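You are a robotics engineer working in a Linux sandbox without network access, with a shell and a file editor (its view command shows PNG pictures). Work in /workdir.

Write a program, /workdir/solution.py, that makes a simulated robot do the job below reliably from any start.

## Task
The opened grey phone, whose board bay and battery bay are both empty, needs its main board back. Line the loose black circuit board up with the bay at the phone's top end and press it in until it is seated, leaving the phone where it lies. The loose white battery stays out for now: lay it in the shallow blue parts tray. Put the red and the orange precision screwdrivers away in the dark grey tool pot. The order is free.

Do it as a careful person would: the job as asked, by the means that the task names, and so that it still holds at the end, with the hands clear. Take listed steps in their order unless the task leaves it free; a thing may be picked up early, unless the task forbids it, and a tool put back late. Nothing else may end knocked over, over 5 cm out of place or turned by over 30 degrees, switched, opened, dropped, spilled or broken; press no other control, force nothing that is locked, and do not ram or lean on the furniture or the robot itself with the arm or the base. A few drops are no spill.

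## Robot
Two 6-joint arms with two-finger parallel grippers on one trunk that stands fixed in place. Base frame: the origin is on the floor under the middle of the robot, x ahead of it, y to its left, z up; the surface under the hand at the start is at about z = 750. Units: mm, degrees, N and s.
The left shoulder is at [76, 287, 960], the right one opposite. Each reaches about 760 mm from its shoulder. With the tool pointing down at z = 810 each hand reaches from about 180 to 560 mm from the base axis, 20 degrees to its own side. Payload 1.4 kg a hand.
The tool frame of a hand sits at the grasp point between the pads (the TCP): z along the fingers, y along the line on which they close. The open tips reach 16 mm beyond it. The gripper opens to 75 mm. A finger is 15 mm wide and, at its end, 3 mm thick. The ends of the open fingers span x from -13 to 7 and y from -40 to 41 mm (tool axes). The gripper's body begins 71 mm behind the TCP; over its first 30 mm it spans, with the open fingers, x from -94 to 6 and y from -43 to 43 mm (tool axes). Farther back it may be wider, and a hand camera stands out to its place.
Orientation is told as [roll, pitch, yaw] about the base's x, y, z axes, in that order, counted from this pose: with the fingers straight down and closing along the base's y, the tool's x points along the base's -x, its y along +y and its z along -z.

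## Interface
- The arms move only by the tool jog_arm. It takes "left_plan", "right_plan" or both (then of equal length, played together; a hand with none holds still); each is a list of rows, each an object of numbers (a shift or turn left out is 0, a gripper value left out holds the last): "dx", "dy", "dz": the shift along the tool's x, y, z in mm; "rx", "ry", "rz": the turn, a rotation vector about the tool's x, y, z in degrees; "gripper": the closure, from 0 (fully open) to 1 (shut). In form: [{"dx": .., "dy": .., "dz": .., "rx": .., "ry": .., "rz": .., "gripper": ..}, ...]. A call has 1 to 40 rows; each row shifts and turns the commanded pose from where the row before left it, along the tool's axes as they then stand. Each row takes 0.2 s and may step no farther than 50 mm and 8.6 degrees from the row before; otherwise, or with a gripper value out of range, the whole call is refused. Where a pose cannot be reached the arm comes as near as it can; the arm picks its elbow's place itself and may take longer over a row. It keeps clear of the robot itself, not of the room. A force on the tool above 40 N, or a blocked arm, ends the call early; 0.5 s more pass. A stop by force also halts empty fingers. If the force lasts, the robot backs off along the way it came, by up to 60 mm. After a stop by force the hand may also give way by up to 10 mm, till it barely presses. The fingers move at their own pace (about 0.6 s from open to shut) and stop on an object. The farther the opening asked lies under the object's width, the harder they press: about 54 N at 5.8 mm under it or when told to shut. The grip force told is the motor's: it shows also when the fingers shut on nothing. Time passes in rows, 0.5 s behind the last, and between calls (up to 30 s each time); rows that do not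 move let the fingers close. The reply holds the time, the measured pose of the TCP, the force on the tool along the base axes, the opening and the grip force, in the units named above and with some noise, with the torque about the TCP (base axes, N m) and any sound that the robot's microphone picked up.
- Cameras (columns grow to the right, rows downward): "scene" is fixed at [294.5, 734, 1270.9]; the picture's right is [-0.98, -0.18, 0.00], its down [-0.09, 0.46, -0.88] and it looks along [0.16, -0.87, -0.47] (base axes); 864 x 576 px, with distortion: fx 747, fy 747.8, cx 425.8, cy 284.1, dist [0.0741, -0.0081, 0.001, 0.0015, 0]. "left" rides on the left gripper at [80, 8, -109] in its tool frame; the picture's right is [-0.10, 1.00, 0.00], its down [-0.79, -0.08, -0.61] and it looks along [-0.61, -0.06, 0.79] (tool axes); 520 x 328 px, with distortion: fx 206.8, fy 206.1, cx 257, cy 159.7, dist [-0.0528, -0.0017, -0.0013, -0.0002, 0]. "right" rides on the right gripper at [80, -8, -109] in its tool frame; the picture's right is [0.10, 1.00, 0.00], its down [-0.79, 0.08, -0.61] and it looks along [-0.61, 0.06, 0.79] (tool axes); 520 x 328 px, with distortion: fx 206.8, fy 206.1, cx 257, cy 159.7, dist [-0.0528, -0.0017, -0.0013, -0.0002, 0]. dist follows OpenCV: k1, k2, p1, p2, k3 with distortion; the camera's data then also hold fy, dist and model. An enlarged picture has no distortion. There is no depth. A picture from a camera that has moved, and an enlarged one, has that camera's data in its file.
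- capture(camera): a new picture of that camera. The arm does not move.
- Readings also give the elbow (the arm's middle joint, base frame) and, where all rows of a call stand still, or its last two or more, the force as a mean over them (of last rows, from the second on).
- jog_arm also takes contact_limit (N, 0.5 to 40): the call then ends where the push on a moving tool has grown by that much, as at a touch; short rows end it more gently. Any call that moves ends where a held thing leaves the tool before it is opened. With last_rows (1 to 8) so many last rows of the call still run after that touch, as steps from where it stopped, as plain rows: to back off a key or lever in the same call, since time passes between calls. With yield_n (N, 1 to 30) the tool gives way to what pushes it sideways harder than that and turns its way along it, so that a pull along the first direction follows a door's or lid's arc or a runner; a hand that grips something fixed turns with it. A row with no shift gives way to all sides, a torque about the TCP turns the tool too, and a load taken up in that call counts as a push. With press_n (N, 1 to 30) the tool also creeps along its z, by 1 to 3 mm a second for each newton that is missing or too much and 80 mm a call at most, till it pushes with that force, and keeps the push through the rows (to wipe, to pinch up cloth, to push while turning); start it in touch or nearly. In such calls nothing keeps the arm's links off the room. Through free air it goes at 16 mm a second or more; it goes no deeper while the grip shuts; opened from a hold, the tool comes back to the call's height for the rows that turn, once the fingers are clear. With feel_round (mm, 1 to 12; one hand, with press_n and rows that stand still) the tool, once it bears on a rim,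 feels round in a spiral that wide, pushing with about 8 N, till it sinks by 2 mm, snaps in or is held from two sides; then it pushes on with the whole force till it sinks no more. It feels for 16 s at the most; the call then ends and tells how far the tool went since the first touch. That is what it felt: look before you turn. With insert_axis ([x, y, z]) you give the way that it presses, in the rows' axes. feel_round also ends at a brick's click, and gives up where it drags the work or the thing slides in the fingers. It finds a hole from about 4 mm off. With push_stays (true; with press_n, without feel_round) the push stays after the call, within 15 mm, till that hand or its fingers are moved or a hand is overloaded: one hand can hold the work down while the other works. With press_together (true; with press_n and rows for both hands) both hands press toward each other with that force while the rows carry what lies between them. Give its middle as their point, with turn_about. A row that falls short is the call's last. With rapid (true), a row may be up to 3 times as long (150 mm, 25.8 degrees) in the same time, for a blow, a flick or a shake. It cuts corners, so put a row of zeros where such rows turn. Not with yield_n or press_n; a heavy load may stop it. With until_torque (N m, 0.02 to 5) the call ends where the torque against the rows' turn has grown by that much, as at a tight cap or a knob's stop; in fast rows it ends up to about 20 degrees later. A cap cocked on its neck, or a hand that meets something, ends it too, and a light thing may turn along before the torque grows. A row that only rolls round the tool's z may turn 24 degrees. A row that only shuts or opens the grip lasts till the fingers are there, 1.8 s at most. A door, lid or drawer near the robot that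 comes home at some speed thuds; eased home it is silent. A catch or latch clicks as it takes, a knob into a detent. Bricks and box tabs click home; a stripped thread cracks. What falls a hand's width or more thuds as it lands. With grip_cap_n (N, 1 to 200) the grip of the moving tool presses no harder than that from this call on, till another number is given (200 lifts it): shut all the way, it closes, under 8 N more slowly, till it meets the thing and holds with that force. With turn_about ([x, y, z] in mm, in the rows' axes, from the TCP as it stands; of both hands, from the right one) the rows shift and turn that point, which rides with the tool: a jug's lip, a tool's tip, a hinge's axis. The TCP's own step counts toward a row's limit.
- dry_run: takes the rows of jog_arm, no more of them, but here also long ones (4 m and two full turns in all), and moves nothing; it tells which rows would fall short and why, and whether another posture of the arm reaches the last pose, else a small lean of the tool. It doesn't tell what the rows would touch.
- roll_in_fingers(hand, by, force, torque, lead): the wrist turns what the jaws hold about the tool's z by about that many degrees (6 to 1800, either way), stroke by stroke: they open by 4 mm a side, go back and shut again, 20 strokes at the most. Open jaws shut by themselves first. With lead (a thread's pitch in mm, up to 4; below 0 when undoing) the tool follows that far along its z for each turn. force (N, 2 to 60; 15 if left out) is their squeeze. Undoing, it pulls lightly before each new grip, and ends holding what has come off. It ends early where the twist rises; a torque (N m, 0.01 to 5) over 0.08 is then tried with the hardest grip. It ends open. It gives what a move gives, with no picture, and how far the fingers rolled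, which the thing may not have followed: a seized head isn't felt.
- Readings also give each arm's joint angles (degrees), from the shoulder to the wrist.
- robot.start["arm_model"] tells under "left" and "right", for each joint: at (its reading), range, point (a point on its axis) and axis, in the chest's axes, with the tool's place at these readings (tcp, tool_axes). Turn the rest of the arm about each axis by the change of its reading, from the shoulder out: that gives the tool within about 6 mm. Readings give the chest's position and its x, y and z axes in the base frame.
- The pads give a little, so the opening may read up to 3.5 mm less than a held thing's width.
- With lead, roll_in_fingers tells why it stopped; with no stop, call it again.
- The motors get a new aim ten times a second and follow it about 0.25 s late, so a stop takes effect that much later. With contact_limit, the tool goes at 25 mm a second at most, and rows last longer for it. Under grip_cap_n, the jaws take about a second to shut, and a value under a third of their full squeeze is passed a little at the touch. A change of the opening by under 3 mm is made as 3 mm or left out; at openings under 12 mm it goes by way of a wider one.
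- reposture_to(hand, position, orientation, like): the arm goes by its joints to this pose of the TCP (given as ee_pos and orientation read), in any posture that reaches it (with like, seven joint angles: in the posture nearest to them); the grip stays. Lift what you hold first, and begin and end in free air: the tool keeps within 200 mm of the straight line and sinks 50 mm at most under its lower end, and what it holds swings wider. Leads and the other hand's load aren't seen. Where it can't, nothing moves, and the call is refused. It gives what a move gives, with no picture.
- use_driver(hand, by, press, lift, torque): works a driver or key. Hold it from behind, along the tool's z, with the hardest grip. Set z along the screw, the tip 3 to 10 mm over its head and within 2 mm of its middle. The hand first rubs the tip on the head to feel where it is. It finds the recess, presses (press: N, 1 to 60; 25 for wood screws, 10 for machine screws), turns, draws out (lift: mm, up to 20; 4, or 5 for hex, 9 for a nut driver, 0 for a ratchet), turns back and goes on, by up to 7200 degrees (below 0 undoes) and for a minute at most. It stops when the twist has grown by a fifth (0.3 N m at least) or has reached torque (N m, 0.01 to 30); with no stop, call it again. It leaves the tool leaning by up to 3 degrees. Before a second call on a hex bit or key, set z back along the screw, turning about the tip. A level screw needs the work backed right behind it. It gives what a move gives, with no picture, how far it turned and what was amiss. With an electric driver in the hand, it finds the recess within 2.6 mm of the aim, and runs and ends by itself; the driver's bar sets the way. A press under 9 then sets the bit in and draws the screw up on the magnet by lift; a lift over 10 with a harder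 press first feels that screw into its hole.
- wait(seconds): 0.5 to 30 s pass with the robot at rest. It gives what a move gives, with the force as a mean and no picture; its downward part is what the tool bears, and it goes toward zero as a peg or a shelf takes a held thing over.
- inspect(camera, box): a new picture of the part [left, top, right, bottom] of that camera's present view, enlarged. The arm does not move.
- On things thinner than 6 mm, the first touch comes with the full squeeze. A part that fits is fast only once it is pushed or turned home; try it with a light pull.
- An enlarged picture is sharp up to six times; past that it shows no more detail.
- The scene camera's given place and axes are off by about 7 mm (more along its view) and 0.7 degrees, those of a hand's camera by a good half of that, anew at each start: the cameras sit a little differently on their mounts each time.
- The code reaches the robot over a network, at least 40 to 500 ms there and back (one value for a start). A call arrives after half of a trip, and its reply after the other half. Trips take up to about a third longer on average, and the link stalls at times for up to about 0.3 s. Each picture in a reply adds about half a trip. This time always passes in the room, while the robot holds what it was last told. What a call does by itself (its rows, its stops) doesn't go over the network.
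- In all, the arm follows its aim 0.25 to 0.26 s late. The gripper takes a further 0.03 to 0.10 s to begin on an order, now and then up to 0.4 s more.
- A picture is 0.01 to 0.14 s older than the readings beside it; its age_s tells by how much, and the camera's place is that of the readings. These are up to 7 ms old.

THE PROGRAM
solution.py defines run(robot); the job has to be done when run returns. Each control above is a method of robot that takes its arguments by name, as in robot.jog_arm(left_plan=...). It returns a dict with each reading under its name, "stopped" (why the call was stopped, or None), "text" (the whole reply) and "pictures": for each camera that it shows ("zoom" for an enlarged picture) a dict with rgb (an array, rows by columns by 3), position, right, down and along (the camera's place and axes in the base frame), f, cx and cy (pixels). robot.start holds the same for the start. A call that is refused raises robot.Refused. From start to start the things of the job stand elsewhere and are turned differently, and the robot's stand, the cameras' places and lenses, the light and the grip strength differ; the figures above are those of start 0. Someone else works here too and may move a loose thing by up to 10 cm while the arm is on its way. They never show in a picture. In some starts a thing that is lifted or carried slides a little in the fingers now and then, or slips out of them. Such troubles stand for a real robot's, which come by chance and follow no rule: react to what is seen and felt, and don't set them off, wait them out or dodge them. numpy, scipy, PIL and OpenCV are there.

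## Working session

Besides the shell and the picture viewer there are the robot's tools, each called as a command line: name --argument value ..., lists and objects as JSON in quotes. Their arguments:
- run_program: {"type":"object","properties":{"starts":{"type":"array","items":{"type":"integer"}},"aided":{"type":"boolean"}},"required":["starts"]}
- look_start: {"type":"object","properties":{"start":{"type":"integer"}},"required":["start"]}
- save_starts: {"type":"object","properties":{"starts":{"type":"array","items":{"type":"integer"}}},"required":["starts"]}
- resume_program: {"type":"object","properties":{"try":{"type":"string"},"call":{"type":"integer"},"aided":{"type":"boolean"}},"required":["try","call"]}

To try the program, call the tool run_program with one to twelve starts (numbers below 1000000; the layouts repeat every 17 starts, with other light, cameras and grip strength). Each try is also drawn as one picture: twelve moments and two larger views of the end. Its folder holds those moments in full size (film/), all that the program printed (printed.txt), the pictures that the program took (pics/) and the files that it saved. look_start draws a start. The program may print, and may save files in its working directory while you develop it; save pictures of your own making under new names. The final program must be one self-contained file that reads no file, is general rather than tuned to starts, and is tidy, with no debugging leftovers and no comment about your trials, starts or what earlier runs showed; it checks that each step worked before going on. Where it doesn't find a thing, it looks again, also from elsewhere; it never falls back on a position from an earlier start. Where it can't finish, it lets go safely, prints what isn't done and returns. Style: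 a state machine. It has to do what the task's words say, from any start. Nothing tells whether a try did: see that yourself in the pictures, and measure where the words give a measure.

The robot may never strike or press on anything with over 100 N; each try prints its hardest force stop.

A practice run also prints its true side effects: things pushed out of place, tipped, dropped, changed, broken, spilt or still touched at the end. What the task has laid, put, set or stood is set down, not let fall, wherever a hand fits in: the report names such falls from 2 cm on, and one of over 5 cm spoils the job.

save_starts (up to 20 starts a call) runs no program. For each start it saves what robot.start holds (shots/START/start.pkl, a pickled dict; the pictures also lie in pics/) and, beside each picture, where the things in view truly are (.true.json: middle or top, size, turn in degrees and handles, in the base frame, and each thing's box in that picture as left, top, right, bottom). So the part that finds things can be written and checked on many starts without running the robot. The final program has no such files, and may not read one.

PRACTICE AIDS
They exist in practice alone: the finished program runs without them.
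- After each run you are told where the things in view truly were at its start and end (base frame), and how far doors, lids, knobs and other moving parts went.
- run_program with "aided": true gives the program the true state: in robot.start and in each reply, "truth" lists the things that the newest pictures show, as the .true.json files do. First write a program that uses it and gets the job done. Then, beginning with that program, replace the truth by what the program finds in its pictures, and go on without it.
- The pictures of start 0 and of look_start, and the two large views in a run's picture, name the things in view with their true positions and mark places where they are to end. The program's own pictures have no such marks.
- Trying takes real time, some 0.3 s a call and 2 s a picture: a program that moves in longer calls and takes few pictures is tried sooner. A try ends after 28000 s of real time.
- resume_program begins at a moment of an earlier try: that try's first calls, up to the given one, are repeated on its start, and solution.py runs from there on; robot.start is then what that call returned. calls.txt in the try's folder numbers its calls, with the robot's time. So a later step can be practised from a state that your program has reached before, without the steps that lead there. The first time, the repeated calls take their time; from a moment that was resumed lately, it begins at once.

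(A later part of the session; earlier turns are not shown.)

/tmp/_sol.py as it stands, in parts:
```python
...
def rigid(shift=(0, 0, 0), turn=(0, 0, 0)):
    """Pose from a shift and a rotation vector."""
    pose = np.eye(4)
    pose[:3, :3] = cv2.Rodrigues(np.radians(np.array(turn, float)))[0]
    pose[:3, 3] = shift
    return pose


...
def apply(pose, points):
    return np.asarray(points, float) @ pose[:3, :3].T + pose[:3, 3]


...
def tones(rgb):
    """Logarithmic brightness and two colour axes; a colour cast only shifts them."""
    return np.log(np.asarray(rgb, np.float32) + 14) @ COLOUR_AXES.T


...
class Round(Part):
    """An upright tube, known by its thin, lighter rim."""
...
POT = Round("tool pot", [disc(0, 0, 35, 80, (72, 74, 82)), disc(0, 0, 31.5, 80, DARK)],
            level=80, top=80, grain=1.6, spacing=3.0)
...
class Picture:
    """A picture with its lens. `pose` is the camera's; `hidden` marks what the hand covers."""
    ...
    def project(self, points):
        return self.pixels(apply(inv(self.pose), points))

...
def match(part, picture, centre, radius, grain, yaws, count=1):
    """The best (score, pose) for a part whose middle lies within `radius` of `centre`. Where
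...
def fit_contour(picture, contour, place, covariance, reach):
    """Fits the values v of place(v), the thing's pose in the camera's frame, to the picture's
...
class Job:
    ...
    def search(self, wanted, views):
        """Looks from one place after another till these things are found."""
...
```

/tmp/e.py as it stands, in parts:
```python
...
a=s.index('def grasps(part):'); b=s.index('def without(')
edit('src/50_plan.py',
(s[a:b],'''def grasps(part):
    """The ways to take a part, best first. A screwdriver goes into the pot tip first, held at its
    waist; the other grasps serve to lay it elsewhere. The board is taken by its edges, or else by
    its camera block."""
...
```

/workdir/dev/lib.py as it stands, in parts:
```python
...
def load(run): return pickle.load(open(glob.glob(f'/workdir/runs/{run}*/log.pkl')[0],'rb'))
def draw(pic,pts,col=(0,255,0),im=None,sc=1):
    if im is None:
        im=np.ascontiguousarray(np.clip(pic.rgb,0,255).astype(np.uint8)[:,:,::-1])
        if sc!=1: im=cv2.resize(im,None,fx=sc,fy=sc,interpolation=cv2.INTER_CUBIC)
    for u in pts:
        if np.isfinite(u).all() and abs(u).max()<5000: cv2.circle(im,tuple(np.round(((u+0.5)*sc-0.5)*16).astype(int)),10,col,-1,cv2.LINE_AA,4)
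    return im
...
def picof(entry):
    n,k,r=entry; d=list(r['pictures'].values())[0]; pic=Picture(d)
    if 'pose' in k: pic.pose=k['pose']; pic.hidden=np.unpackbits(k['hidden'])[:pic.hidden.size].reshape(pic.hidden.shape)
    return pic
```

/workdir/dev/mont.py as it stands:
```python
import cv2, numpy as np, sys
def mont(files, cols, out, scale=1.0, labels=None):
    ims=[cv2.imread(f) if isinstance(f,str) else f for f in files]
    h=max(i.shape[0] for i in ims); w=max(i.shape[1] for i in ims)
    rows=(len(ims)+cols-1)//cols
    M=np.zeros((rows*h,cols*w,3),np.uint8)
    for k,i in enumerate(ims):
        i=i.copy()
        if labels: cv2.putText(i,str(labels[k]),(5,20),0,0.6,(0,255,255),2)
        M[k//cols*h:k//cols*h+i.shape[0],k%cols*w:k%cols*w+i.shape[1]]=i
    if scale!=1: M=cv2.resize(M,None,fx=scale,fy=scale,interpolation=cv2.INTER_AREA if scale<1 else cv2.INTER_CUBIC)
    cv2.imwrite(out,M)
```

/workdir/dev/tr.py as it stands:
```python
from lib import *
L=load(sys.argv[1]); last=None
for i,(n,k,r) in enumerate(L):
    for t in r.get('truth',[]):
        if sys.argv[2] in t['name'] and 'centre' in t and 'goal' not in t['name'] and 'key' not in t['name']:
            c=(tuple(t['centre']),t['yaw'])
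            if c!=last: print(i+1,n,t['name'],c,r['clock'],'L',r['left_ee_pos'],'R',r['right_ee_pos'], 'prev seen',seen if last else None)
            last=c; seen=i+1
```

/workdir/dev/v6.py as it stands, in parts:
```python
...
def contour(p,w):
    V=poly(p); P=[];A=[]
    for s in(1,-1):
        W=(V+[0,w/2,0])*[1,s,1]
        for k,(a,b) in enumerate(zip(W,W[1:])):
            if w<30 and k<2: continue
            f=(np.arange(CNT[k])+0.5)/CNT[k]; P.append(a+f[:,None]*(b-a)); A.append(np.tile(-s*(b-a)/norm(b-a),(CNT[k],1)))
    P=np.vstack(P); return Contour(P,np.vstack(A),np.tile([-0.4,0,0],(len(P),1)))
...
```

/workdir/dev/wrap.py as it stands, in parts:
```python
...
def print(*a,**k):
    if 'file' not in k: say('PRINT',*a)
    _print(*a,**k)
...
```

```bash
cd /workdir; cat runs/026_start83/dev.txt | sed -n '/STAND_IN_POT/,$p' | cut -c1-190 | head -120; python3 dev/tr.py 026_start83 pot | head -30
```

```text
118 STAND_IN_POT red screwdriver
120   scenepot False m 0.53 sup 0.08 sh 1.00 
121   sight r tool pot OK m 0.54 sup 0.98 sh 1.00 X3 [518.0 196.7 750.0 | 0.0 0.0 1.6]err [ -0.  -11.3] true [518, 208, 790] y102 t0
122   hand True m 0.54 sup 0.98 sh 1.00 X3 w 5.8 [3.5 0.1 0.0 | -0.0 0.0 0.3] err [ 0.3 -8.1] true [392, 130, 911] y104 t54
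124   scenepot False m 0.48 sup 0.20 sh 1.00 
127   handle_shows False
127   release [523.1 199.2 842.2 | -0.3 -66.0 47.8] 5.8
130 CHECK_POT red screwdriver
134   scenepot False m 0.37 sup 0.21 sh 1.00 
135   sight r tool pot OK m 0.60 sup 0.92 sh 1.00 X0 [519.2 197.5 750.0 | 0.0 0.0 -0.6]err [  0.2 -11.5] true [519, 209, 790] y102 t0
136   shows True
136 LOCATE orange screwdriver
136 APPROACH orange screwdriver
136   plan ('right', Grasp(cost=0.0, along=23.0, yaw=180, lean=0, roll=0, width=7, opening=26.0, across=0.0, up=0.0), 'None')
138   scenepot False m 0.37 sup 0.12 sh 1.00 
140   sight r orange screwdriver OK m 0.90 None [411.1 -130.8 750.0 | 0.0 0.0 93.3]err [-5.9 -8.9] true [414, -71, 755] y-8 t85
140 APPROACH orange screwdriver
140   plan ('right', Grasp(cost=0.2, along=44, yaw=0, lean=0, roll=0, width=7, opening=26.0, across=0.0, up=0.0), '[357.8 -65.8 750.0 | 0.0 0.0 93.3]')
142   scenepot False m 0.37 sup 0.05 sh 1.00 
144   sight r orange screwdriver OK m 0.83 None [411.5 -131.9 750.0 | 0.0 0.0 93.8]err [ -5.9 -10. ] true [414, -71, 755] y-8 t85
144 TAKE orange screwdriver
147   sight r orange screwdriver OK m 0.83 None [411.3 -132.5 750.0 | 0.0 0.0 93.4]err [ -5.7 -10.6] true [414, -71, 755] y-8 t85
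150   touch [-1.9  0.  -3.8] [0.9, 1.0, 6.3]
151 TAKE orange screwdriver
154   sight r orange screwdriver OK m 0.84 None [410.9 -131.3 750.0 | 0.0 0.0 93.4]err [-6.2 -9.4] true [414, -71, 755] y-8 t85
159   touch [ 0.3 -1.2 -1.1] [-4.9, -4.5, 5.1]
162   hand True m 0.84 None w 5.8 [4.5 -0.3 0.0 | 0.0 0.0 0.1] err [-5.6 -6.7] true [412, -71, 785] y-8 t85
162 LAY_NEARER orange screwdriver
164   scenepot False m 0.37 sup 0.08 sh 1.00 
167   touch [0.8 1.  0.4] [0.9, 0.7, 6.0]
168   release [356.4 -20.1 767.4 | -0.2 -0.2 93.1] 5.8
172   sight r orange screwdriver OK m 0.84 None [359.9 -65.2 750.0 | 0.0 0.0 93.4]err [ -4.1 -10.3] true [361, -4, 754] y0 t88
172 APPROACH orange screwdriver
172   plan ('left', Grasp(cost=0.0, along=23.0, yaw=180, lean=0, roll=0, width=7, opening=26.0, across=0.0, up=0.0), 'None')
175   scenepot False m 0.37 sup 0.07 sh 1.00 
177   sight l orange screwdriver OK m 0.94 None [364.6 -59.0 750.0 | 0.0 0.0 95.2]err [-1.  -4.2] true [361, -4, 754] y0 t88
177 TAKE orange screwdriver
180   sight l orange screwdriver OK m 0.93 None [366.2 -58.5 750.0 | 0.0 0.0 95.8]err [ 0.1 -3.8] true [361, -4, 754] y0 t88
185   touch [-2.5  0.2  1.2] [-1.7, 1.9, 5.2]
188   hand True m 0.93 None w 5.8 [-0.5 0.1 0.0 | 0.0 0.0 -0.3] err [-1.9 -2.7] true [360, -4, 781] y1 t89
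188 STAND_IN_POT orange screwdriver
190   scenepot False m 0.30 sup 0.17 sh 1.00 
191   sight l tool pot OK m 0.44 sup 0.70 sh 1.00 X0 [518.0 208.2 750.0 | 0.0 0.0 -2.6]err [-1.  -0.8] true [519, 209, 790] y102 t0
192   hand True m 0.44 sup 0.70 sh 1.00 X0 w 5.8 [-0.5 0.1 0.0 | 0.0 0.0 0.2] err [ 3.3 -0.1] true [474, 121, 893] y40 t63
194   scenepot False m 0.37 sup 0.09 sh 1.00 
197   handle_shows False
197   release [520.9 212.9 838.9 | -0.3 -66.2 12.8] 5.8
200 CHECK_POT orange screwdriver
204   scenepot False m 0.36 sup 0.14 sh 1.00 
205   sight l tool pot OK m 0.40 sup 0.81 sh 1.00 X1 [523.1 217.4 750.0 | 0.0 0.0 0.0]err [0.1 0.4] true [523, 217, 790] y100 t0
206   shows True
206 LOCATE battery
206 APPROACH battery
206   plan ('right', Grasp(cost=0.0, along=0, yaw=90, lean=0, roll=0, width=61.5, opening=75.0, across=0.0, up=0.0), 'None')
209   scenepot False m 0.37 sup 0.07 sh 1.00 
211   sight r battery OK m 0.76 sup 0.90 sh 1.00 X6 [421.3 -159.5 750.0 | 0.0 0.0 -0.4]err [ -8.7 -10.5] true [430, -149, 752] y0 t0
211 TAKE battery
213   sight r battery OK m 0.71 sup 0.83 sh 1.00 X1 [422.5 -160.5 750.0 | 0.0 0.0 -0.8]err [ -7.5 -11.5] true [430, -149, 752] y0 t0
216   touch [-3.2 -0.1  1.2] [1.0, 2.7, 6.4]
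219   hand True m 0.59 sup 0.77 sh 0.78 w 61.1 [-0.1 0.9 -0.5 | -1.0 -0.3 -0.4] err [ -8.3 -11.1] true [426, -149, 779] y-1 t0
219 LAY_IN_TRAY battery
220    !! ['stopped in row 26 (right hand): the held thing left the tool; the commanded pose is now the measured one'] [-1.3, -0.3, 0.3]
220 PRINT lay_in_tray: stopped in row 26 (right hand): the held thing left the tool; the commanded pose is now the measured one
220 RECOVER battery
223   release [316.5 -270.1 810.7 | 1.1 -1.4 -72.0] 0.0
229   scenepot False m 0.37 sup 0.07 sh 1.00 
231   sight r battery OK m 0.62 sup 0.87 sh 1.00 [309.2 -271.8 765.9 | 3.7 2.5 -163.1]err [-13.  -10.9] true [322, -261, 763] y-164 t13
231 LOCATE battery
231 APPROACH battery
231 VISIT_HOME battery
233   scenepot False m 0.37 sup 0.09 sh 1.00 
235   sight r battery OK m 0.65 sup 0.84 sh 1.00 [312.1 -270.8 762.2 | 11.1 0.4 -163.7]err [-10.4  -9.9] true [322, -261, 763] y-164 t13
236   sight r tray OK m 0.67 sup 0.99 sh 0.50 X0 [290.7 -278.5 750.0 | 0.0 0.0 106.3]err [-10.3 -11.5] true [301, -267, 758] y-74 t0
236 CHECK_TRAY battery
238   sight r battery OK m 0.64 sup 0.88 sh 1.00 [312.7 -270.7 759.8 | 11.5 0.1 -163.6]err [-9.8 -9.7] true [322, -261, 763] y-164 t13
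239   sight r tray OK m 0.68 sup 0.99 sh 0.51 X0 [290.8 -278.1 750.0 | 0.0 0.0 106.2]err [-10.2 -11.1] true [301, -267, 758] y-74 t0
239 APPROACH battery
239   plan ('right', Grasp(cost=0.0, along=0, yaw=90, lean=0, roll=0, width=61.5, opening=75.0, across=0.0, up=0.0), 'None')
241   scenepot False m 0.37 sup 0.07 sh 1.00 
243   sight r battery OK m 0.56 sup 0.98 sh 1.00 [313.5 -270.5 757.7 | 16.2 0.1 -163.5]err [-9.2 -9.6] true [322, -261, 763] y-164 t13
243 TAKE battery
245   sight r battery OK m 0.53 sup 0.98 sh 1.00 [313.9 -269.6 756.9 | 15.9 -0.0 -163.7]err [-8.8 -8.7] true [322, -261, 763] y-164 t13
253   hand True m 0.35 sup 0.90 sh 0.82 w 61.1 [-0.3 -1.1 -2.8 | -0.3 -1.3 0.4] err [-8.1 -7.8] true [318, -260, 792] y-164 t11
253 LAY_IN_TRAY battery
255   scenepot False m 0.37 sup 0.09 sh 1.00 
256   sight r tray OK m 0.73 sup 0.99 sh 0.49 X3 [297.7 -274.0 750.0 | 0.0 0.0 106.3]err [ -9.3 -10. ] true [307, -264, 758] y-74 t0
257   hand True m 0.42 sup 0.91 sh 0.82 w 61.1 [-0.3 -2.3 -2.4 | 1.1 -1.9 0.1] err [-8.3 -6.8] true [295, -269, 794] y-163 t2
260   touch [-2.2 -0.4  1.8] [0.5, -0.3, 7.8]
261   release [296.0 -277.6 772.6 | 1.7 1.1 -73.7] 61.1
264 CHECK_TRAY battery
266   sight r battery OK m 0.59 sup 0.94 sh 1.00 [293.3 -275.9 752.9 | -3.1 -2.2 -163.7]err [-9.6 -7.7] true [303, -268, 756] y-164 t0
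267   sight r tray OK m 0.80 sup 0.90 sh 0.89 X0 [295.7 -274.3 750.0 | 0.0 0.0 106.1]err [-9.3 -9.3] true [305, -265, 758] y-74 t0
267 FINISH battery
268 PRINT all is done
1 start grey tool pot ((518.0, 208.0, 790.0), 102.0) 0.0 L [302.4, 138.8, 1022.0] R [257.1, -94.1, 1021.5] prev seen None
128 jog_arm grey tool pot ((519.0, 209.0, 790.0), 102.0) 228.3 L [207.7, 518.5, 1012.1] R [520.1, 209.5, 855.5] prev seen 127
196 jog_arm grey tool pot ((522.0, 216.0, 790.0), 100.0) 357.4 L [520.5, 212.5, 838.8] R [217.0, -521.2, 1015.0] prev seen 195Traceback (most recent call last):
  File "/workdir/dev/tr.py", line 7, in <module>
    if c!=last: print(i+1,n,t['name'],c,r['clock'],'L',r['left_ee_pos'],'R',r['right_ee_pos'], 'prev seen',seen if last else None)
                                        ~^^^^^^^^^
KeyError: 'clock'
```

```bash
cd /workdir; cat dev/sh.py; python3 dev/sh.py 026_start82 2 1.2 134 136 120 133; cp view/a.png view/b.png; python3 dev/sh.py 026_start83 2 0.8 120 134 204 209
```

```text
from lib import *
# usage: sh.py run cols scale idx...   (idx = the number printed in dev.txt)
L=load(sys.argv[1]); ims=[];lab=[]
for i in map(int,sys.argv[4:]):
    j=i-1
    while not L[j][2].get('pictures'): j-=1
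    pic=picof(L[j]); k=L[j][1]; sc=float(sys.argv[3]); im=draw(pic,[],sc=sc)
    if os.environ.get('G'): im=(255*(im/255.)**float(os.environ['G'])).astype(np.uint8)
    if 'thing' in k and not os.environ.get('RAW'):
        part=PARTS[k['thing']]
        for key,p,col in (('found',part,(0,255,0)),('phone',PHONE,(0,0,255)))+((('guess',part,(255,0,255)),) if k.get('found') is None else ()):
            if k.get(key) is not None: im=draw(pic,pic.project(apply(k[key],p.edges((inv(k[key])@pic.pose)[:3,3]).points)),col,im=im,sc=sc)
    ims.append(im); lab.append(i)
mont(ims,int(sys.argv[2]),'/workdir/view/a.png',1,lab)
```

View /workdir/view/b.png

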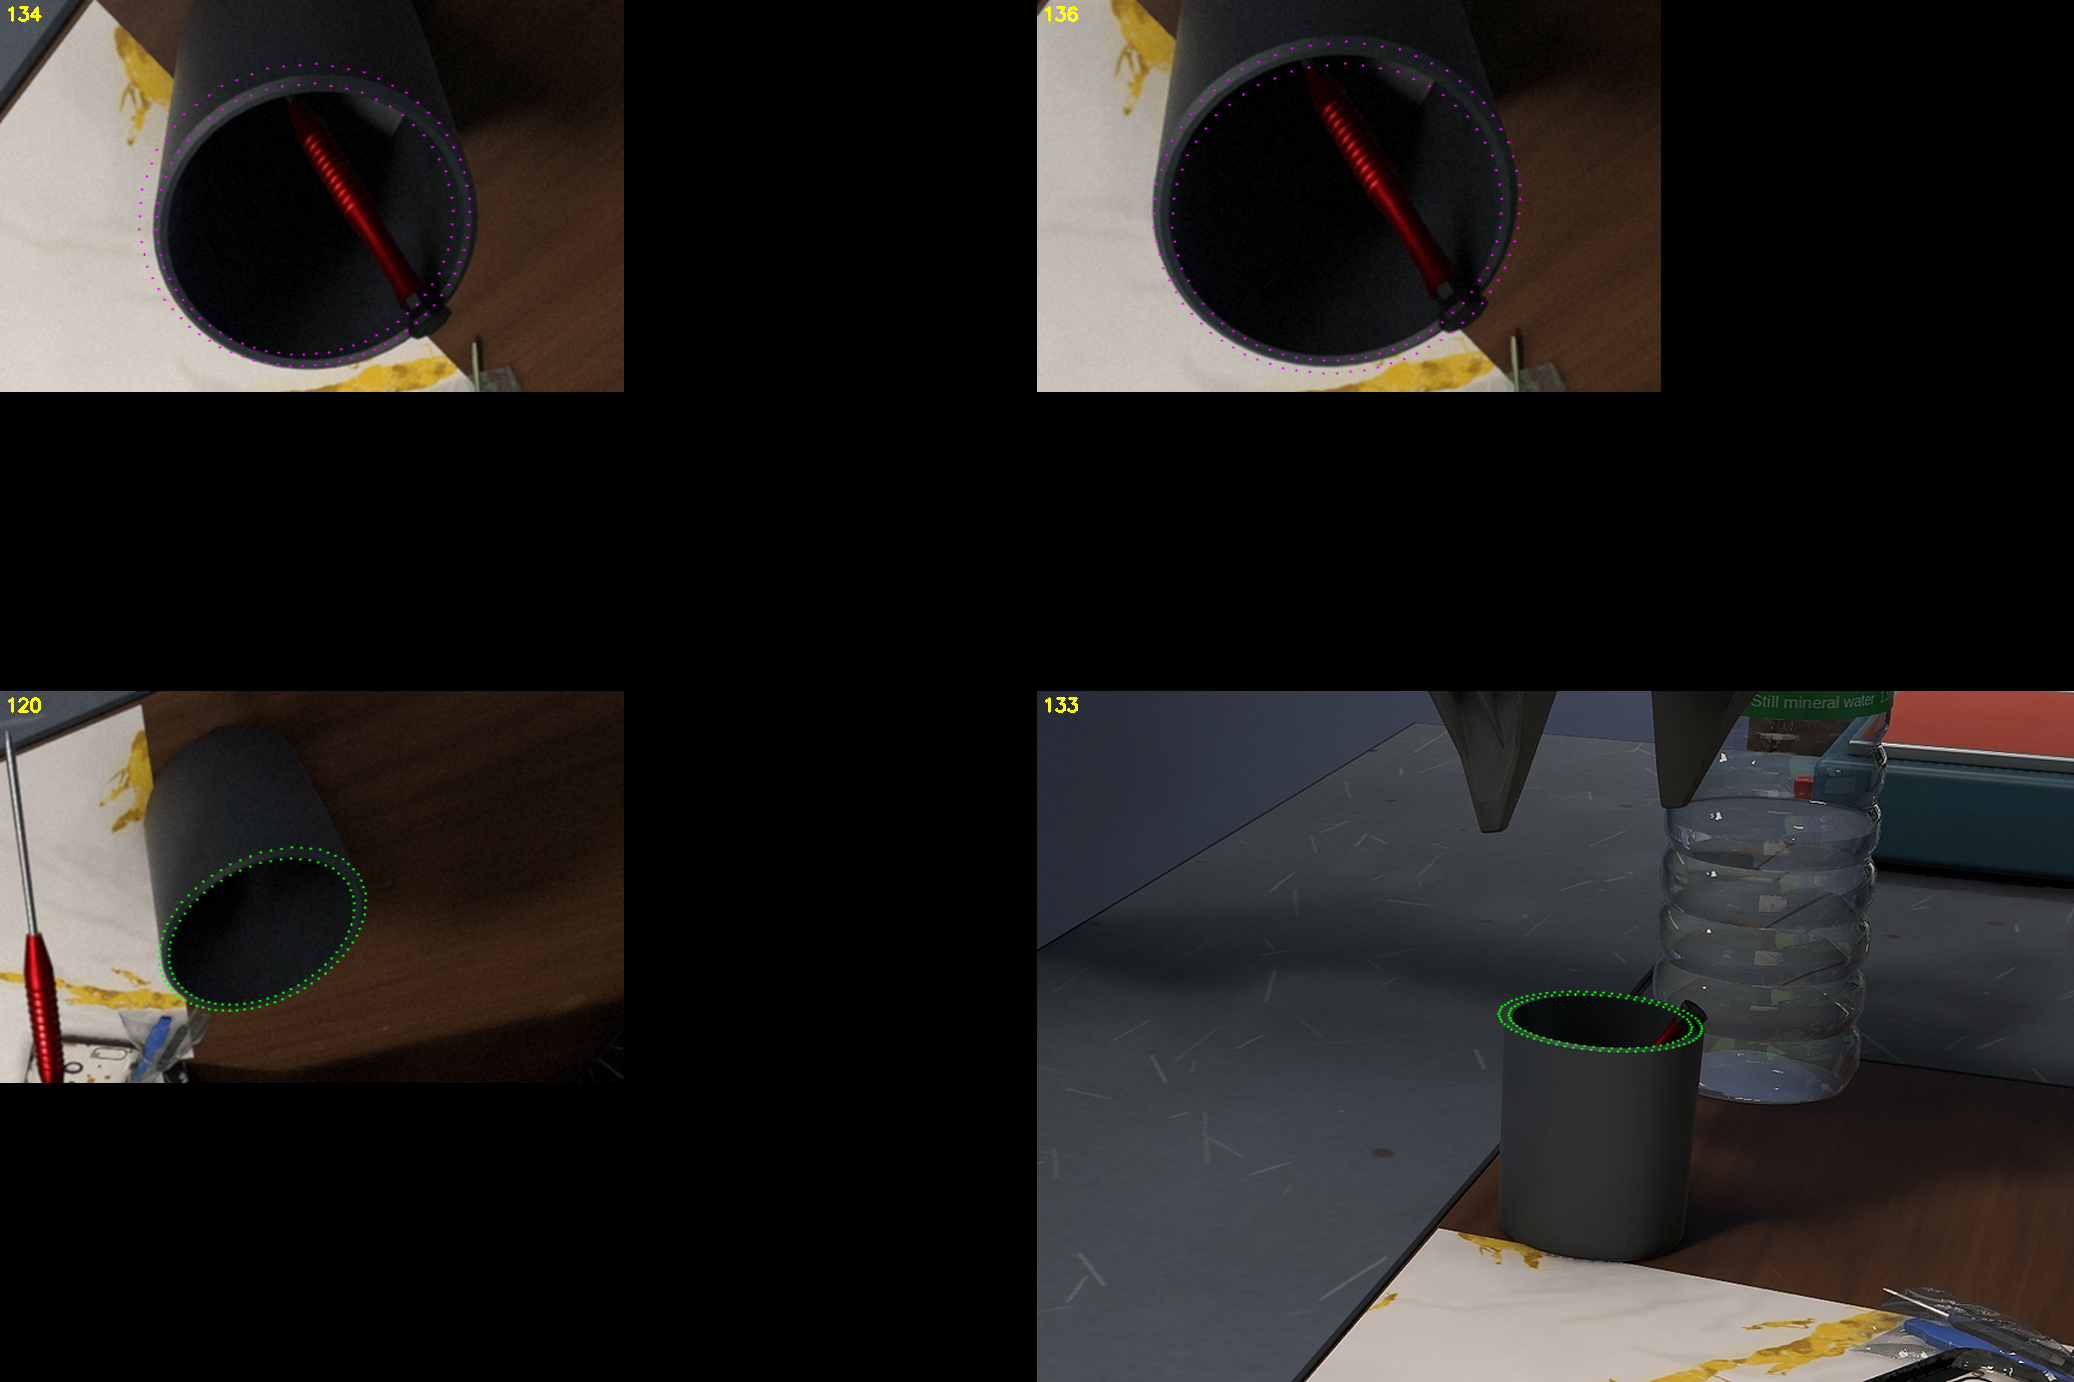

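View /workdir/view/a.png

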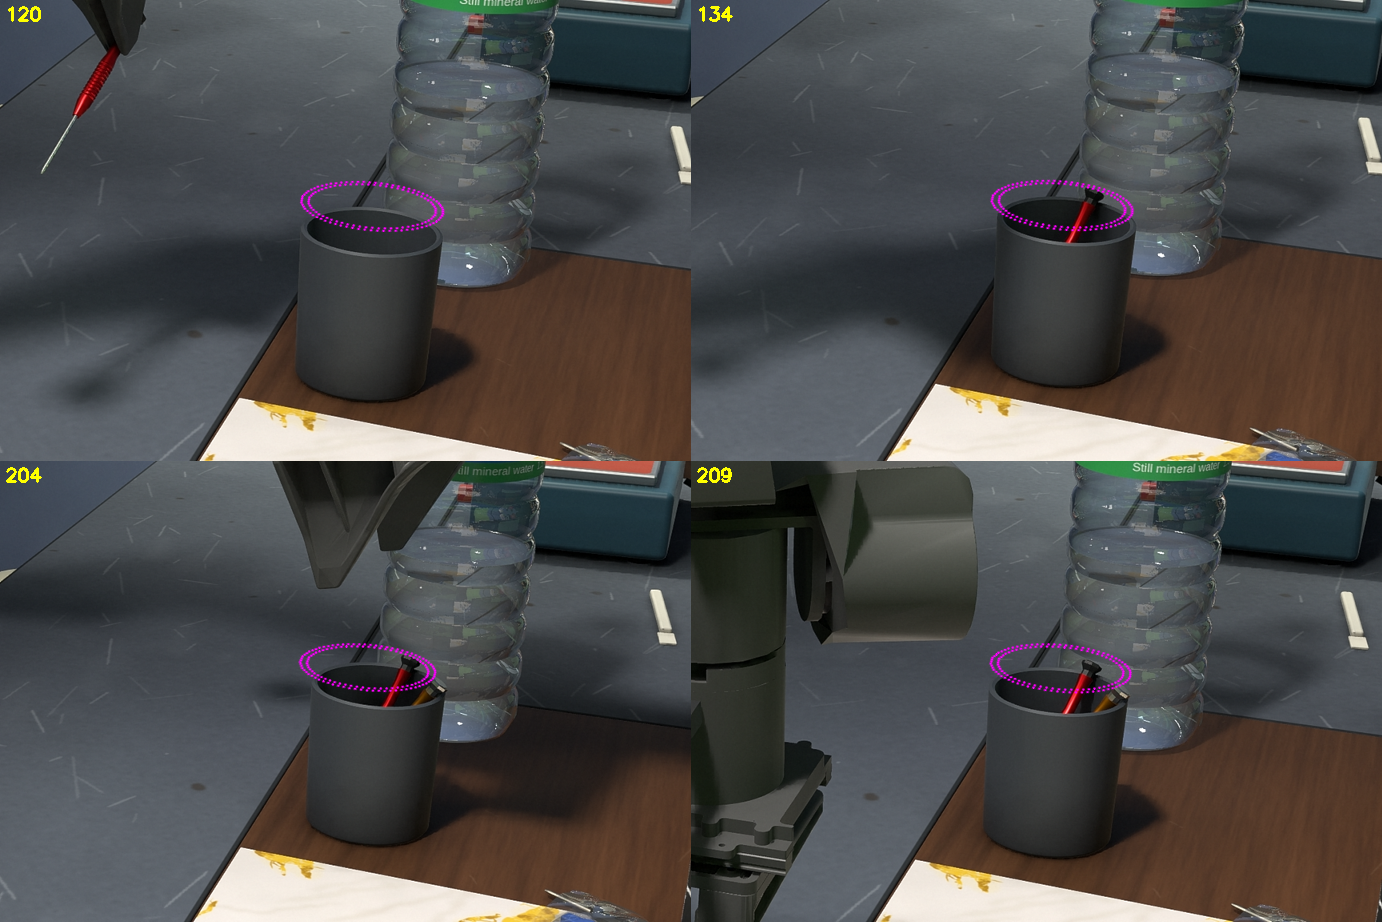

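```bash
cd /workdir/dev; cat > k1.py <<'E'
# collects pot sightings once
from lib import *
out=[]
for d in sorted(glob.glob('/workdir/runs/*/log.pkl')):
    run=d.split('/')[-2]
    if run[:3]<'020': continue
    L=pickle.load(open(d,'rb')); T=None; ns=0
    for i,(n,k,r) in enumerate(L):
        for t in r.get('truth',[]):
            if 'centre' in t and 'tool pot' in t['name']: T=t
        if k.get('thing')=='tool pot' and T is not None:
            scene=k.get('camera')=='scene'
            if scene:
                ns+=1
                if ns%5!=1: continue
            pic=picof(L[i]); pic.rgb=pic.rgb.astype(np.uint8)
            out.append((run,i+1,scene,k['guess'],k.get('found'),T,pic.__dict__))
pickle.dump(out,open('/tmp/pot.pkl','wb')); print(len(out),sum(o[2] for o in out))
E
time python3 k1.py
cd ..; python3 - <<'E'
import glob,re
import numpy as np
ok=[];no=[]
for f in sorted(glob.glob('runs/*/dev.txt')):
    if f.split('/')[1][:3]<'020': continue
    for l in open(f):
        m=re.search(r'sight . tool pot (OK|NO) m (\S+) (sup (\S+))?',l)
        if m: (ok if m[1]=='OK' else no).append((float(m[2]),float(m[4] or -1),f.split('/')[1],l[:3]))
print(len(ok),np.percentile([o[:2] for o in ok],[0,2,10,50,90],axis=0)); print(len(no)); print(sorted(no,reverse=True)[:40])
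E
```

```text
440 150
186 [[0.22  0.6  ]
 [0.247 0.647]
 [0.35  0.71 ]
 [0.515 0.84 ]
 [0.71  0.95 ]]
104
[(0.3, -1.0, '026_start82', '136'), (0.27, 0.36, '026_start82', '134'), (0.24, -1.0, '022_start54', ' 22'), (0.22, -1.0, '023_start58', ' 12'), (0.22, -1.0, '022_start54', ' 16'), (0.21, -1.0, '024_start62', ' 16'), (0.2, 0.0, '020_start55', ' 43'), (0.2, -1.0, '026_start72', ' 36'), (0.2, -1.0, '024_start55', ' 39'), (0.2, -1.0, '024_start55', ' 35'), (0.2, -1.0, '024_start50', ' 15'), (0.2, -1.0, '024_start50', ' 12'), (0.2, -1.0, '023_start52', ' 27'), (0.2, -1.0, '023_start52', ' 24'), (0.2, -1.0, '022_start52', ' 30'), (0.2, -1.0, '022_start52', ' 27'), (0.2, -1.0, '022_start52', ' 24'), (0.19, 0.18, '020_start47', ' 17'), (0.19, 0.17, '020_start47', '221'), (0.19, 0.16, '020_start47', '225'), (0.19, 0.16, '020_start47', '104'), (0.19, 0.15, '020_start47', '211'), (0.19, 0.14, '020_start47', '275'), (0.19, 0.14, '020_start47', '261'), (0.19, 0.14, '020_start47', '214'), (0.19, 0.14, '020_start47', '201'), (0.19, 0.14, '020_start47', '194'), (0.19, 0.14, '020_start47', '191'), (0.19, 0.14, '020_start47', '184'), (0.19, 0.14, '020_start47', '171'), (0.19, 0.14, '020_start47', ' 61'), (0.19, 0.14, '020_start47', ' 20'), (0.19, 0.13, '020_start47', '272'), (0.19, 0.13, '020_start47', '181'), (0.19, 0.12, '020_start50', ' 19'), (0.19, 0.12, '020_start47', '204'), (0.19, 0.1, '020_start47', '265'), (0.19, 0.08, '020_start50', ' 14'), (0.19, 0.08, '020_start47', '174'), (0.19, 0.0, '020_start55', ' 40')]
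real	0m5.501s
user	0m2.816s
sys	0m2.408s
```

```bash
cd /workdir/dev; cat > k2.py <<'E'
from lib import *
D=pickle.load(open('/tmp/pot.pkl','rb'))
def mk(d):
    p=Picture.__new__(Picture); p.__dict__.update(d); p.rgb=p.rgb.astype(np.float32); return p
def one(o,grain=None,rad=None):
    run,i,scene,guess,found,T,d=o; pic=mk(d)
    if scene: ms=match(POT,pic,guess[:2,3],120,POT.grain,POT.YAWS,2)
    else: ms=match(POT,pic,guess[:2,3],25 if found is None else 50,0.6*POT.grain,POT.YAWS)
    res=[]
    for s,pose in ms:
        sp=np.diag([25.,25.,4.]) if scene else np.diag([225.,225.,9.])
        f=fit_contour(pic,POT.contour,lambda v: inv(pic.pose)@pose@rigid(v),sp,4)
        res.append((s,f.support,norm(pose[:2,3]+f.values[:2]-T['centre'][:2]),pose,f.values))
    return pic,res
def stats(show=8):
    R={0:([],[]),1:([],[])}
    for o in D:
        pic,res=one(o)
        for k,r in enumerate(res):
            true=r[2]<(32 if o[2] else 25 if o[4] is None else 70)
            R[o[2]][not true].append((round(r[1],2),round(r[0],2),round(r[2]),o[0],o[1]))
    for sc in (0,1):
        t,f=R[sc]; print('scene' if sc else 'hand',len(t),np.percentile([x[:2] for x in t],[0,2,10,50],axis=0).T.tolist()); print('  low',sorted(t)[:show]); print('  lowm',sorted(t,key=lambda x:x[1])[:4]); print('  false',len(f),sorted(f,reverse=True)[:5],max(x[1] for x in f))
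if __name__=='__main__':
    stats()
    ims=[]
    for o in D:
        if (o[0],o[1]) in (('026_start82',134),('026_start82',136),('026_start83',120)):
            pic,res=one(o); s,sup,e,pose,v=res[0]; print(o[:2],s,sup,e,v)
            im=draw(pic,pic.project(apply(pose,POT.contour.points)),(255,0,255)); ims.append(draw(pic,pic.project(apply(pose@rigid(v),POT.contour.points)),im=im))
    mont(ims,2,'/workdir/view/a.png',1,[0,1,2][:len(ims)])
E
time python3 k2.py
```

```text
hand 188 [[0.33, 0.4274, 0.677, 0.82], [0.22, 0.2474, 0.35, 0.51]]
  low [(np.float64(0.33), 0.27, 11, '026_start82', 134), (np.float64(0.36), 0.3, 10, '026_start82', 136), (np.float64(0.38), 0.46, 14, '022_start51', 152), (np.float64(0.42), 0.37, 25, '020_start49', 332), (np.float64(0.43), 0.51, 12, '023_start60', 128), (np.float64(0.5), 0.54, 20, '026_start83', 121), (np.float64(0.57), 0.25, 8, '025_start65', 188), (np.float64(0.58), 0.69, 7, '024_start49', 141)]
  lowm [(np.float64(0.59), 0.22, 6, '020_start48', 349), (np.float64(0.6), 0.23, 7, '025_start65', 393), (np.float64(0.68), 0.24, 9, '023_start53', 142), (np.float64(0.66), 0.24, 8, '023_start53', 207)]
  false 102 [(np.float64(0.26), 0.24, 91, '022_start54', 22), (np.float64(0.25), 0.22, 90, '023_start58', 12), (np.float64(0.25), 0.19, 112, '026_start72', 47), (np.float64(0.25), 0.18, 196, '020_start50', 16), (np.float64(0.22), 0.22, 95, '022_start54', 16)] 0.24
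scene 116 [[0.2, 0.25, 0.455, 0.67], [0.21, 0.299, 0.355, 0.49]]
  low [(np.float64(0.2), 0.21, 27, '024_start48', 262), (np.float64(0.22), 0.35, 28, '023_start52', 204), (np.float64(0.22), 0.36, 13, '025_start63', 211), (np.float64(0.32), 0.33, 25, '023_start52', 204), (np.float64(0.43), 0.23, 22, '024_start47', 316), (np.float64(0.44), 0.38, 18, '025_start63', 180), (np.float64(0.44), 0.49, 19, '026_start84', 141), (np.float64(0.44), 0.51, 16, '025_start63', 341)]
  lowm [(np.float64(0.2), 0.21, 27, '024_start48', 262), (np.float64(0.43), 0.23, 22, '024_start47', 316), (np.float64(0.54), 0.29, 21, '023_start59', 221), (np.float64(0.63), 0.32, 12, '024_start49', 271)]
  false 184 [(np.float64(0.49), 0.37, 33, '026_start83', 241), (np.float64(0.48), 0.42, 40, '025_start64', 263), (np.float64(0.48), 0.36, 67, '026_start81', 225), (np.float64(0.46), 0.45, 42, '025_start64', 150), (np.float64(0.46), 0.42, 67, '026_start81', 179)] 0.52
('026_start82', 134) 0.2696628272533417 0.32608695652173914 10.687318351023741 [-3.73  4.08  7.09]
('026_start82', 136) 0.29513126611709595 0.36231884057971014 10.253255819339104 [-3.7   3.61  6.46]
real	0m26.029s
user	0m25.245s
sys	0m0.831s
```

View /workdir/view/a.png

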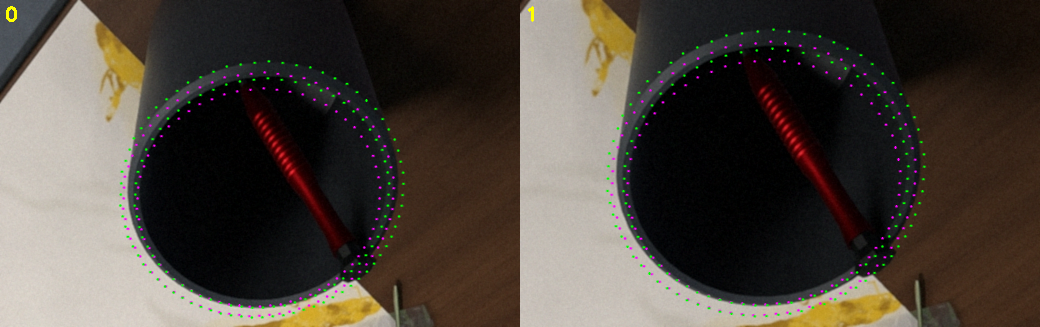

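```bash
cd /workdir/dev; cat > k3.py <<'E'
import k2,lib,sys
from lib import *
def hp(light,grain): return np.clip(light - cv2.GaussianBlur(light, (0, 0), 3 / grain), -0.06, 0.06)
def f_top(self,rgb,grain):
    light=tones(rgb)[...,0]; n=int(8/grain)|1
    top=cv2.morphologyEx(light,cv2.MORPH_TOPHAT,cv2.getStructuringElement(cv2.MORPH_ELLIPSE,(n,n)))
    return hp(top,grain)[...,None]
def f_mix(self,rgb,grain):
    light=tones(rgb)[...,0]; n=int(8/grain)|1
    op=cv2.morphologyEx(light,cv2.MORPH_OPEN,cv2.getStructuringElement(cv2.MORPH_ELLIPSE,(n,n)))
    return ((hp(light-op,grain)+hp(light,grain))/2)[...,None]
def f_norm(self,rgb,grain):
    light=tones(rgb)[...,0]; d=light - cv2.GaussianBlur(light, (0, 0), 3 / grain)
    big=cv2.dilate(np.abs(d),np.ones((int(6/grain)|1,)*2))
    return (np.clip(d,-.06,.06)*np.clip(0.14/np.maximum(big,1e-3),0,1)**2)[...,None]
def f_clip(self,rgb,grain):
    light=tones(rgb)[...,0]; n=int(12/grain)|1
    light=np.minimum(light,cv2.erode(light,cv2.getStructuringElement(cv2.MORPH_ELLIPSE,(n,n)))+0.45)
    return hp(light,grain)[...,None]
np.set_printoptions(legacy='1.25')
for name in sys.argv[1:]:
    Round.features=globals()[name]; print('==',name); k2.stats(6)
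E
(python3 k3.py f_top f_mix > /tmp/o1 2>&1 &  python3 k3.py f_norm f_clip > /tmp/o2 2>&1; wait); cat /tmp/o1 /tmp/o2
```

```text
== f_top
hand 188 [[0.2, 0.3748, 0.677, 0.82], [0.2, 0.22, 0.28, 0.49]]
  low [(0.2, 0.22, 20, '020_start48', 349), (0.25, 0.28, 16, '020_start48', 290), (0.33, 0.29, 11, '026_start82', 134), (0.36, 0.3, 10, '026_start82', 136), (0.38, 0.45, 14, '022_start51', 152), (0.43, 0.32, 25, '020_start49', 332)]
  lowm [(0.66, 0.2, 8, '023_start53', 207), (0.6, 0.2, 7, '025_start65', 393), (0.68, 0.21, 9, '023_start53', 142), (0.2, 0.22, 20, '020_start48', 349)]
  false 102 [(0.29, 0.18, 158, '024_start47', 15), (0.28, 0.2, 178, '020_start50', 16), (0.25, 0.22, 93, '022_start54', 22), (0.25, 0.2, 151, '025_start47', 13), (0.25, 0.2, 91, '023_start58', 12)] 0.25
scene 114 [[0.2, 0.3486, 0.46, 0.67], [0.15, 0.2, 0.303, 0.42]]
  low [(0.2, 0.15, 15, '024_start48', 262), (0.32, 0.2, 26, '025_start47', 211), (0.32, 0.22, 26, '023_start52', 204), (0.43, 0.2, 22, '024_start47', 316), (0.44, 0.39, 18, '026_start84', 141), (0.44, 0.48, 16, '025_start63', 371)]
  lowm [(0.2, 0.15, 15, '024_start48', 262), (0.43, 0.2, 22, '024_start47', 316), (0.67, 0.2, 17, '024_start48', 136), (0.32, 0.2, 26, '025_start47', 211)]
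  false 186 [(0.49, 0.37, 33, '026_start83', 241), (0.49, 0.34, 33, '026_start83', 138), (0.49, 0.17, 148, '023_start61', 39), (0.48, 0.34, 40, '025_start64', 263), (0.46, 0.42, 40, '025_start64', 150)] 0.44
== f_mix
hand 188 [[0.33, 0.4274, 0.677, 0.82], [0.21, 0.26220000000000004, 0.35, 0.54]]
  low [(0.33, 0.31, 11, '026_start82', 134), (0.36, 0.33, 10, '026_start82', 136), (0.38, 0.49, 14, '022_start51', 152), (0.42, 0.39, 25, '020_start49', 332), (0.43, 0.5, 12, '023_start60', 128), (0.5, 0.55, 20, '026_start83', 121)]
  lowm [(0.59, 0.21, 6, '020_start48', 349), (0.66, 0.22, 8, '023_start53', 207), (0.6, 0.23, 7, '025_start65', 393), (0.68, 0.24, 9, '023_start53', 142)]
  false 102 [(0.31, 0.19, 158, '025_start47', 13), (0.3, 0.18, 158, '024_start47', 15), (0.28, 0.18, 178, '020_start50', 16), (0.25, 0.24, 93, '022_start54', 22), (0.25, 0.22, 90, '023_start58', 12)] 0.24
scene 116 [[0.22, 0.35300000000000004, 0.46, 0.67], [0.23, 0.263, 0.365, 0.515]]
  low [(0.22, 0.27, 28, '023_start52', 204), (0.22, 0.28, 13, '025_start63', 211), (0.32, 0.3, 26, '023_start52', 204), (0.43, 0.24, 22, '024_start47', 316), (0.44, 0.33, 18, '025_start63', 180), (0.44, 0.51, 19, '026_start84', 141)]
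  lowm [(0.63, 0.23, 6, '025_start65', 258), (0.43, 0.24, 22, '024_start47', 316), (0.55, 0.26, 20, '023_start59', 221), (0.22, 0.27, 28, '023_start52', 204)]
  false 184 [(0.49, 0.42, 33, '026_start83', 241), (0.49, 0.18, 148, '023_start61', 39), (0.48, 0.42, 40, '025_start64', 263), (0.48, 0.35, 67, '026_start81', 225), (0.46, 0.47, 40, '025_start64', 150)] 0.49
== f_norm
hand 188 [[0.08, 0.3074, 0.655, 0.82], [0.13, 0.1574, 0.217, 0.4]]
  low [(0.08, 0.15, 57, '023_start53', 142), (0.1, 0.15, 33, '025_start65', 393), (0.19, 0.17, 4, '023_start53', 207), (0.3, 0.14, 58, '020_start48', 349), (0.31, 0.13, 10, '026_start82', 134), (0.37, 0.17, 8, '025_start65', 188)]
  lowm [(0.31, 0.13, 10, '026_start82', 134), (0.3, 0.14, 58, '020_start48', 349), (0.08, 0.15, 57, '023_start53', 142), (0.1, 0.15, 33, '025_start65', 393)]
  false 102 [(0.26, 0.23, 91, '022_start54', 22), (0.25, 0.21, 90, '023_start58', 12), (0.23, 0.15, 189, '020_start50', 16), (0.22, 0.21, 95, '022_start54', 16), (0.18, 0.16, 431, '026_start81', 15)] 0.23
scene 117 [[0.2, 0.24559999999999998, 0.446, 0.67], [0.2, 0.27, 0.35, 0.51]]
  low [(0.2, 0.2, 27, '024_start48', 262), (0.2, 0.34, 27, '023_start52', 204), (0.22, 0.35, 13, '025_start63', 211), (0.3, 0.2, 23, '023_start58', 106), (0.32, 0.33, 25, '023_start52', 204), (0.43, 0.27, 22, '024_start47', 316)]
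  lowm [(0.3, 0.2, 23, '023_start58', 106), (0.2, 0.2, 27, '024_start48', 262), (0.43, 0.27, 22, '024_start47', 316), (0.64, 0.27, 9, '024_start50', 345)]
  false 183 [(0.49, 0.42, 33, '026_start83', 241), (0.48, 0.4, 67, '026_start81', 225), (0.47, 0.43, 41, '025_start64', 263), (0.46, 0.45, 41, '025_start64', 150), (0.46, 0.43, 67, '026_start81', 179)] 0.52
== f_clip
hand 188 [[0.34, 0.43, 0.677, 0.82], [0.15, 0.2, 0.24, 0.38]]
  low [(0.34, 0.21, 8, '026_start82', 134), (0.38, 0.42, 14, '022_start51', 152), (0.41, 0.24, 10, '026_start82', 196), (0.43, 0.33, 25, '020_start49', 332), (0.43, 0.48, 12, '023_start60', 128), (0.5, 0.53, 20, '026_start83', 121)]
  lowm [(0.86, 0.15, 9, '026_start80', 191), (0.59, 0.17, 6, '020_start48', 349), (0.77, 0.17, 8, '022_start54', 205), (0.66, 0.2, 8, '023_start53', 207)]
  false 102 [(0.31, 0.17, 158, '025_start47', 13), (0.31, 0.17, 158, '024_start47', 15), (0.26, 0.24, 91, '022_start54', 22), (0.25, 0.22, 90, '023_start58', 12), (0.25, 0.17, 179, '020_start50', 16)] 0.24
scene 116 [[0.2, 0.25, 0.455, 0.67], [0.21, 0.27, 0.315, 0.47]]
  low [(0.2, 0.21, 27, '024_start48', 262), (0.2, 0.32, 27, '023_start52', 204), (0.22, 0.3, 13, '025_start63', 211), (0.32, 0.33, 25, '023_start52', 204), (0.43, 0.24, 22, '024_start47', 316), (0.44, 0.37, 18, '025_start63', 180)]
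  lowm [(0.2, 0.21, 27, '024_start48', 262), (0.43, 0.24, 22, '024_start47', 316), (0.54, 0.27, 21, '023_start59', 221), (0.65, 0.27, 12, '024_start50', 345)]
  false 184 [(0.49, 0.33, 33, '026_start83', 241), (0.47, 0.42, 41, '025_start64', 263), (0.46, 0.46, 42, '025_start64', 150), (0.46, 0.35, 67, '026_start81', 179), (0.46, 0.3, 68, '026_start81', 225)] 0.49
```

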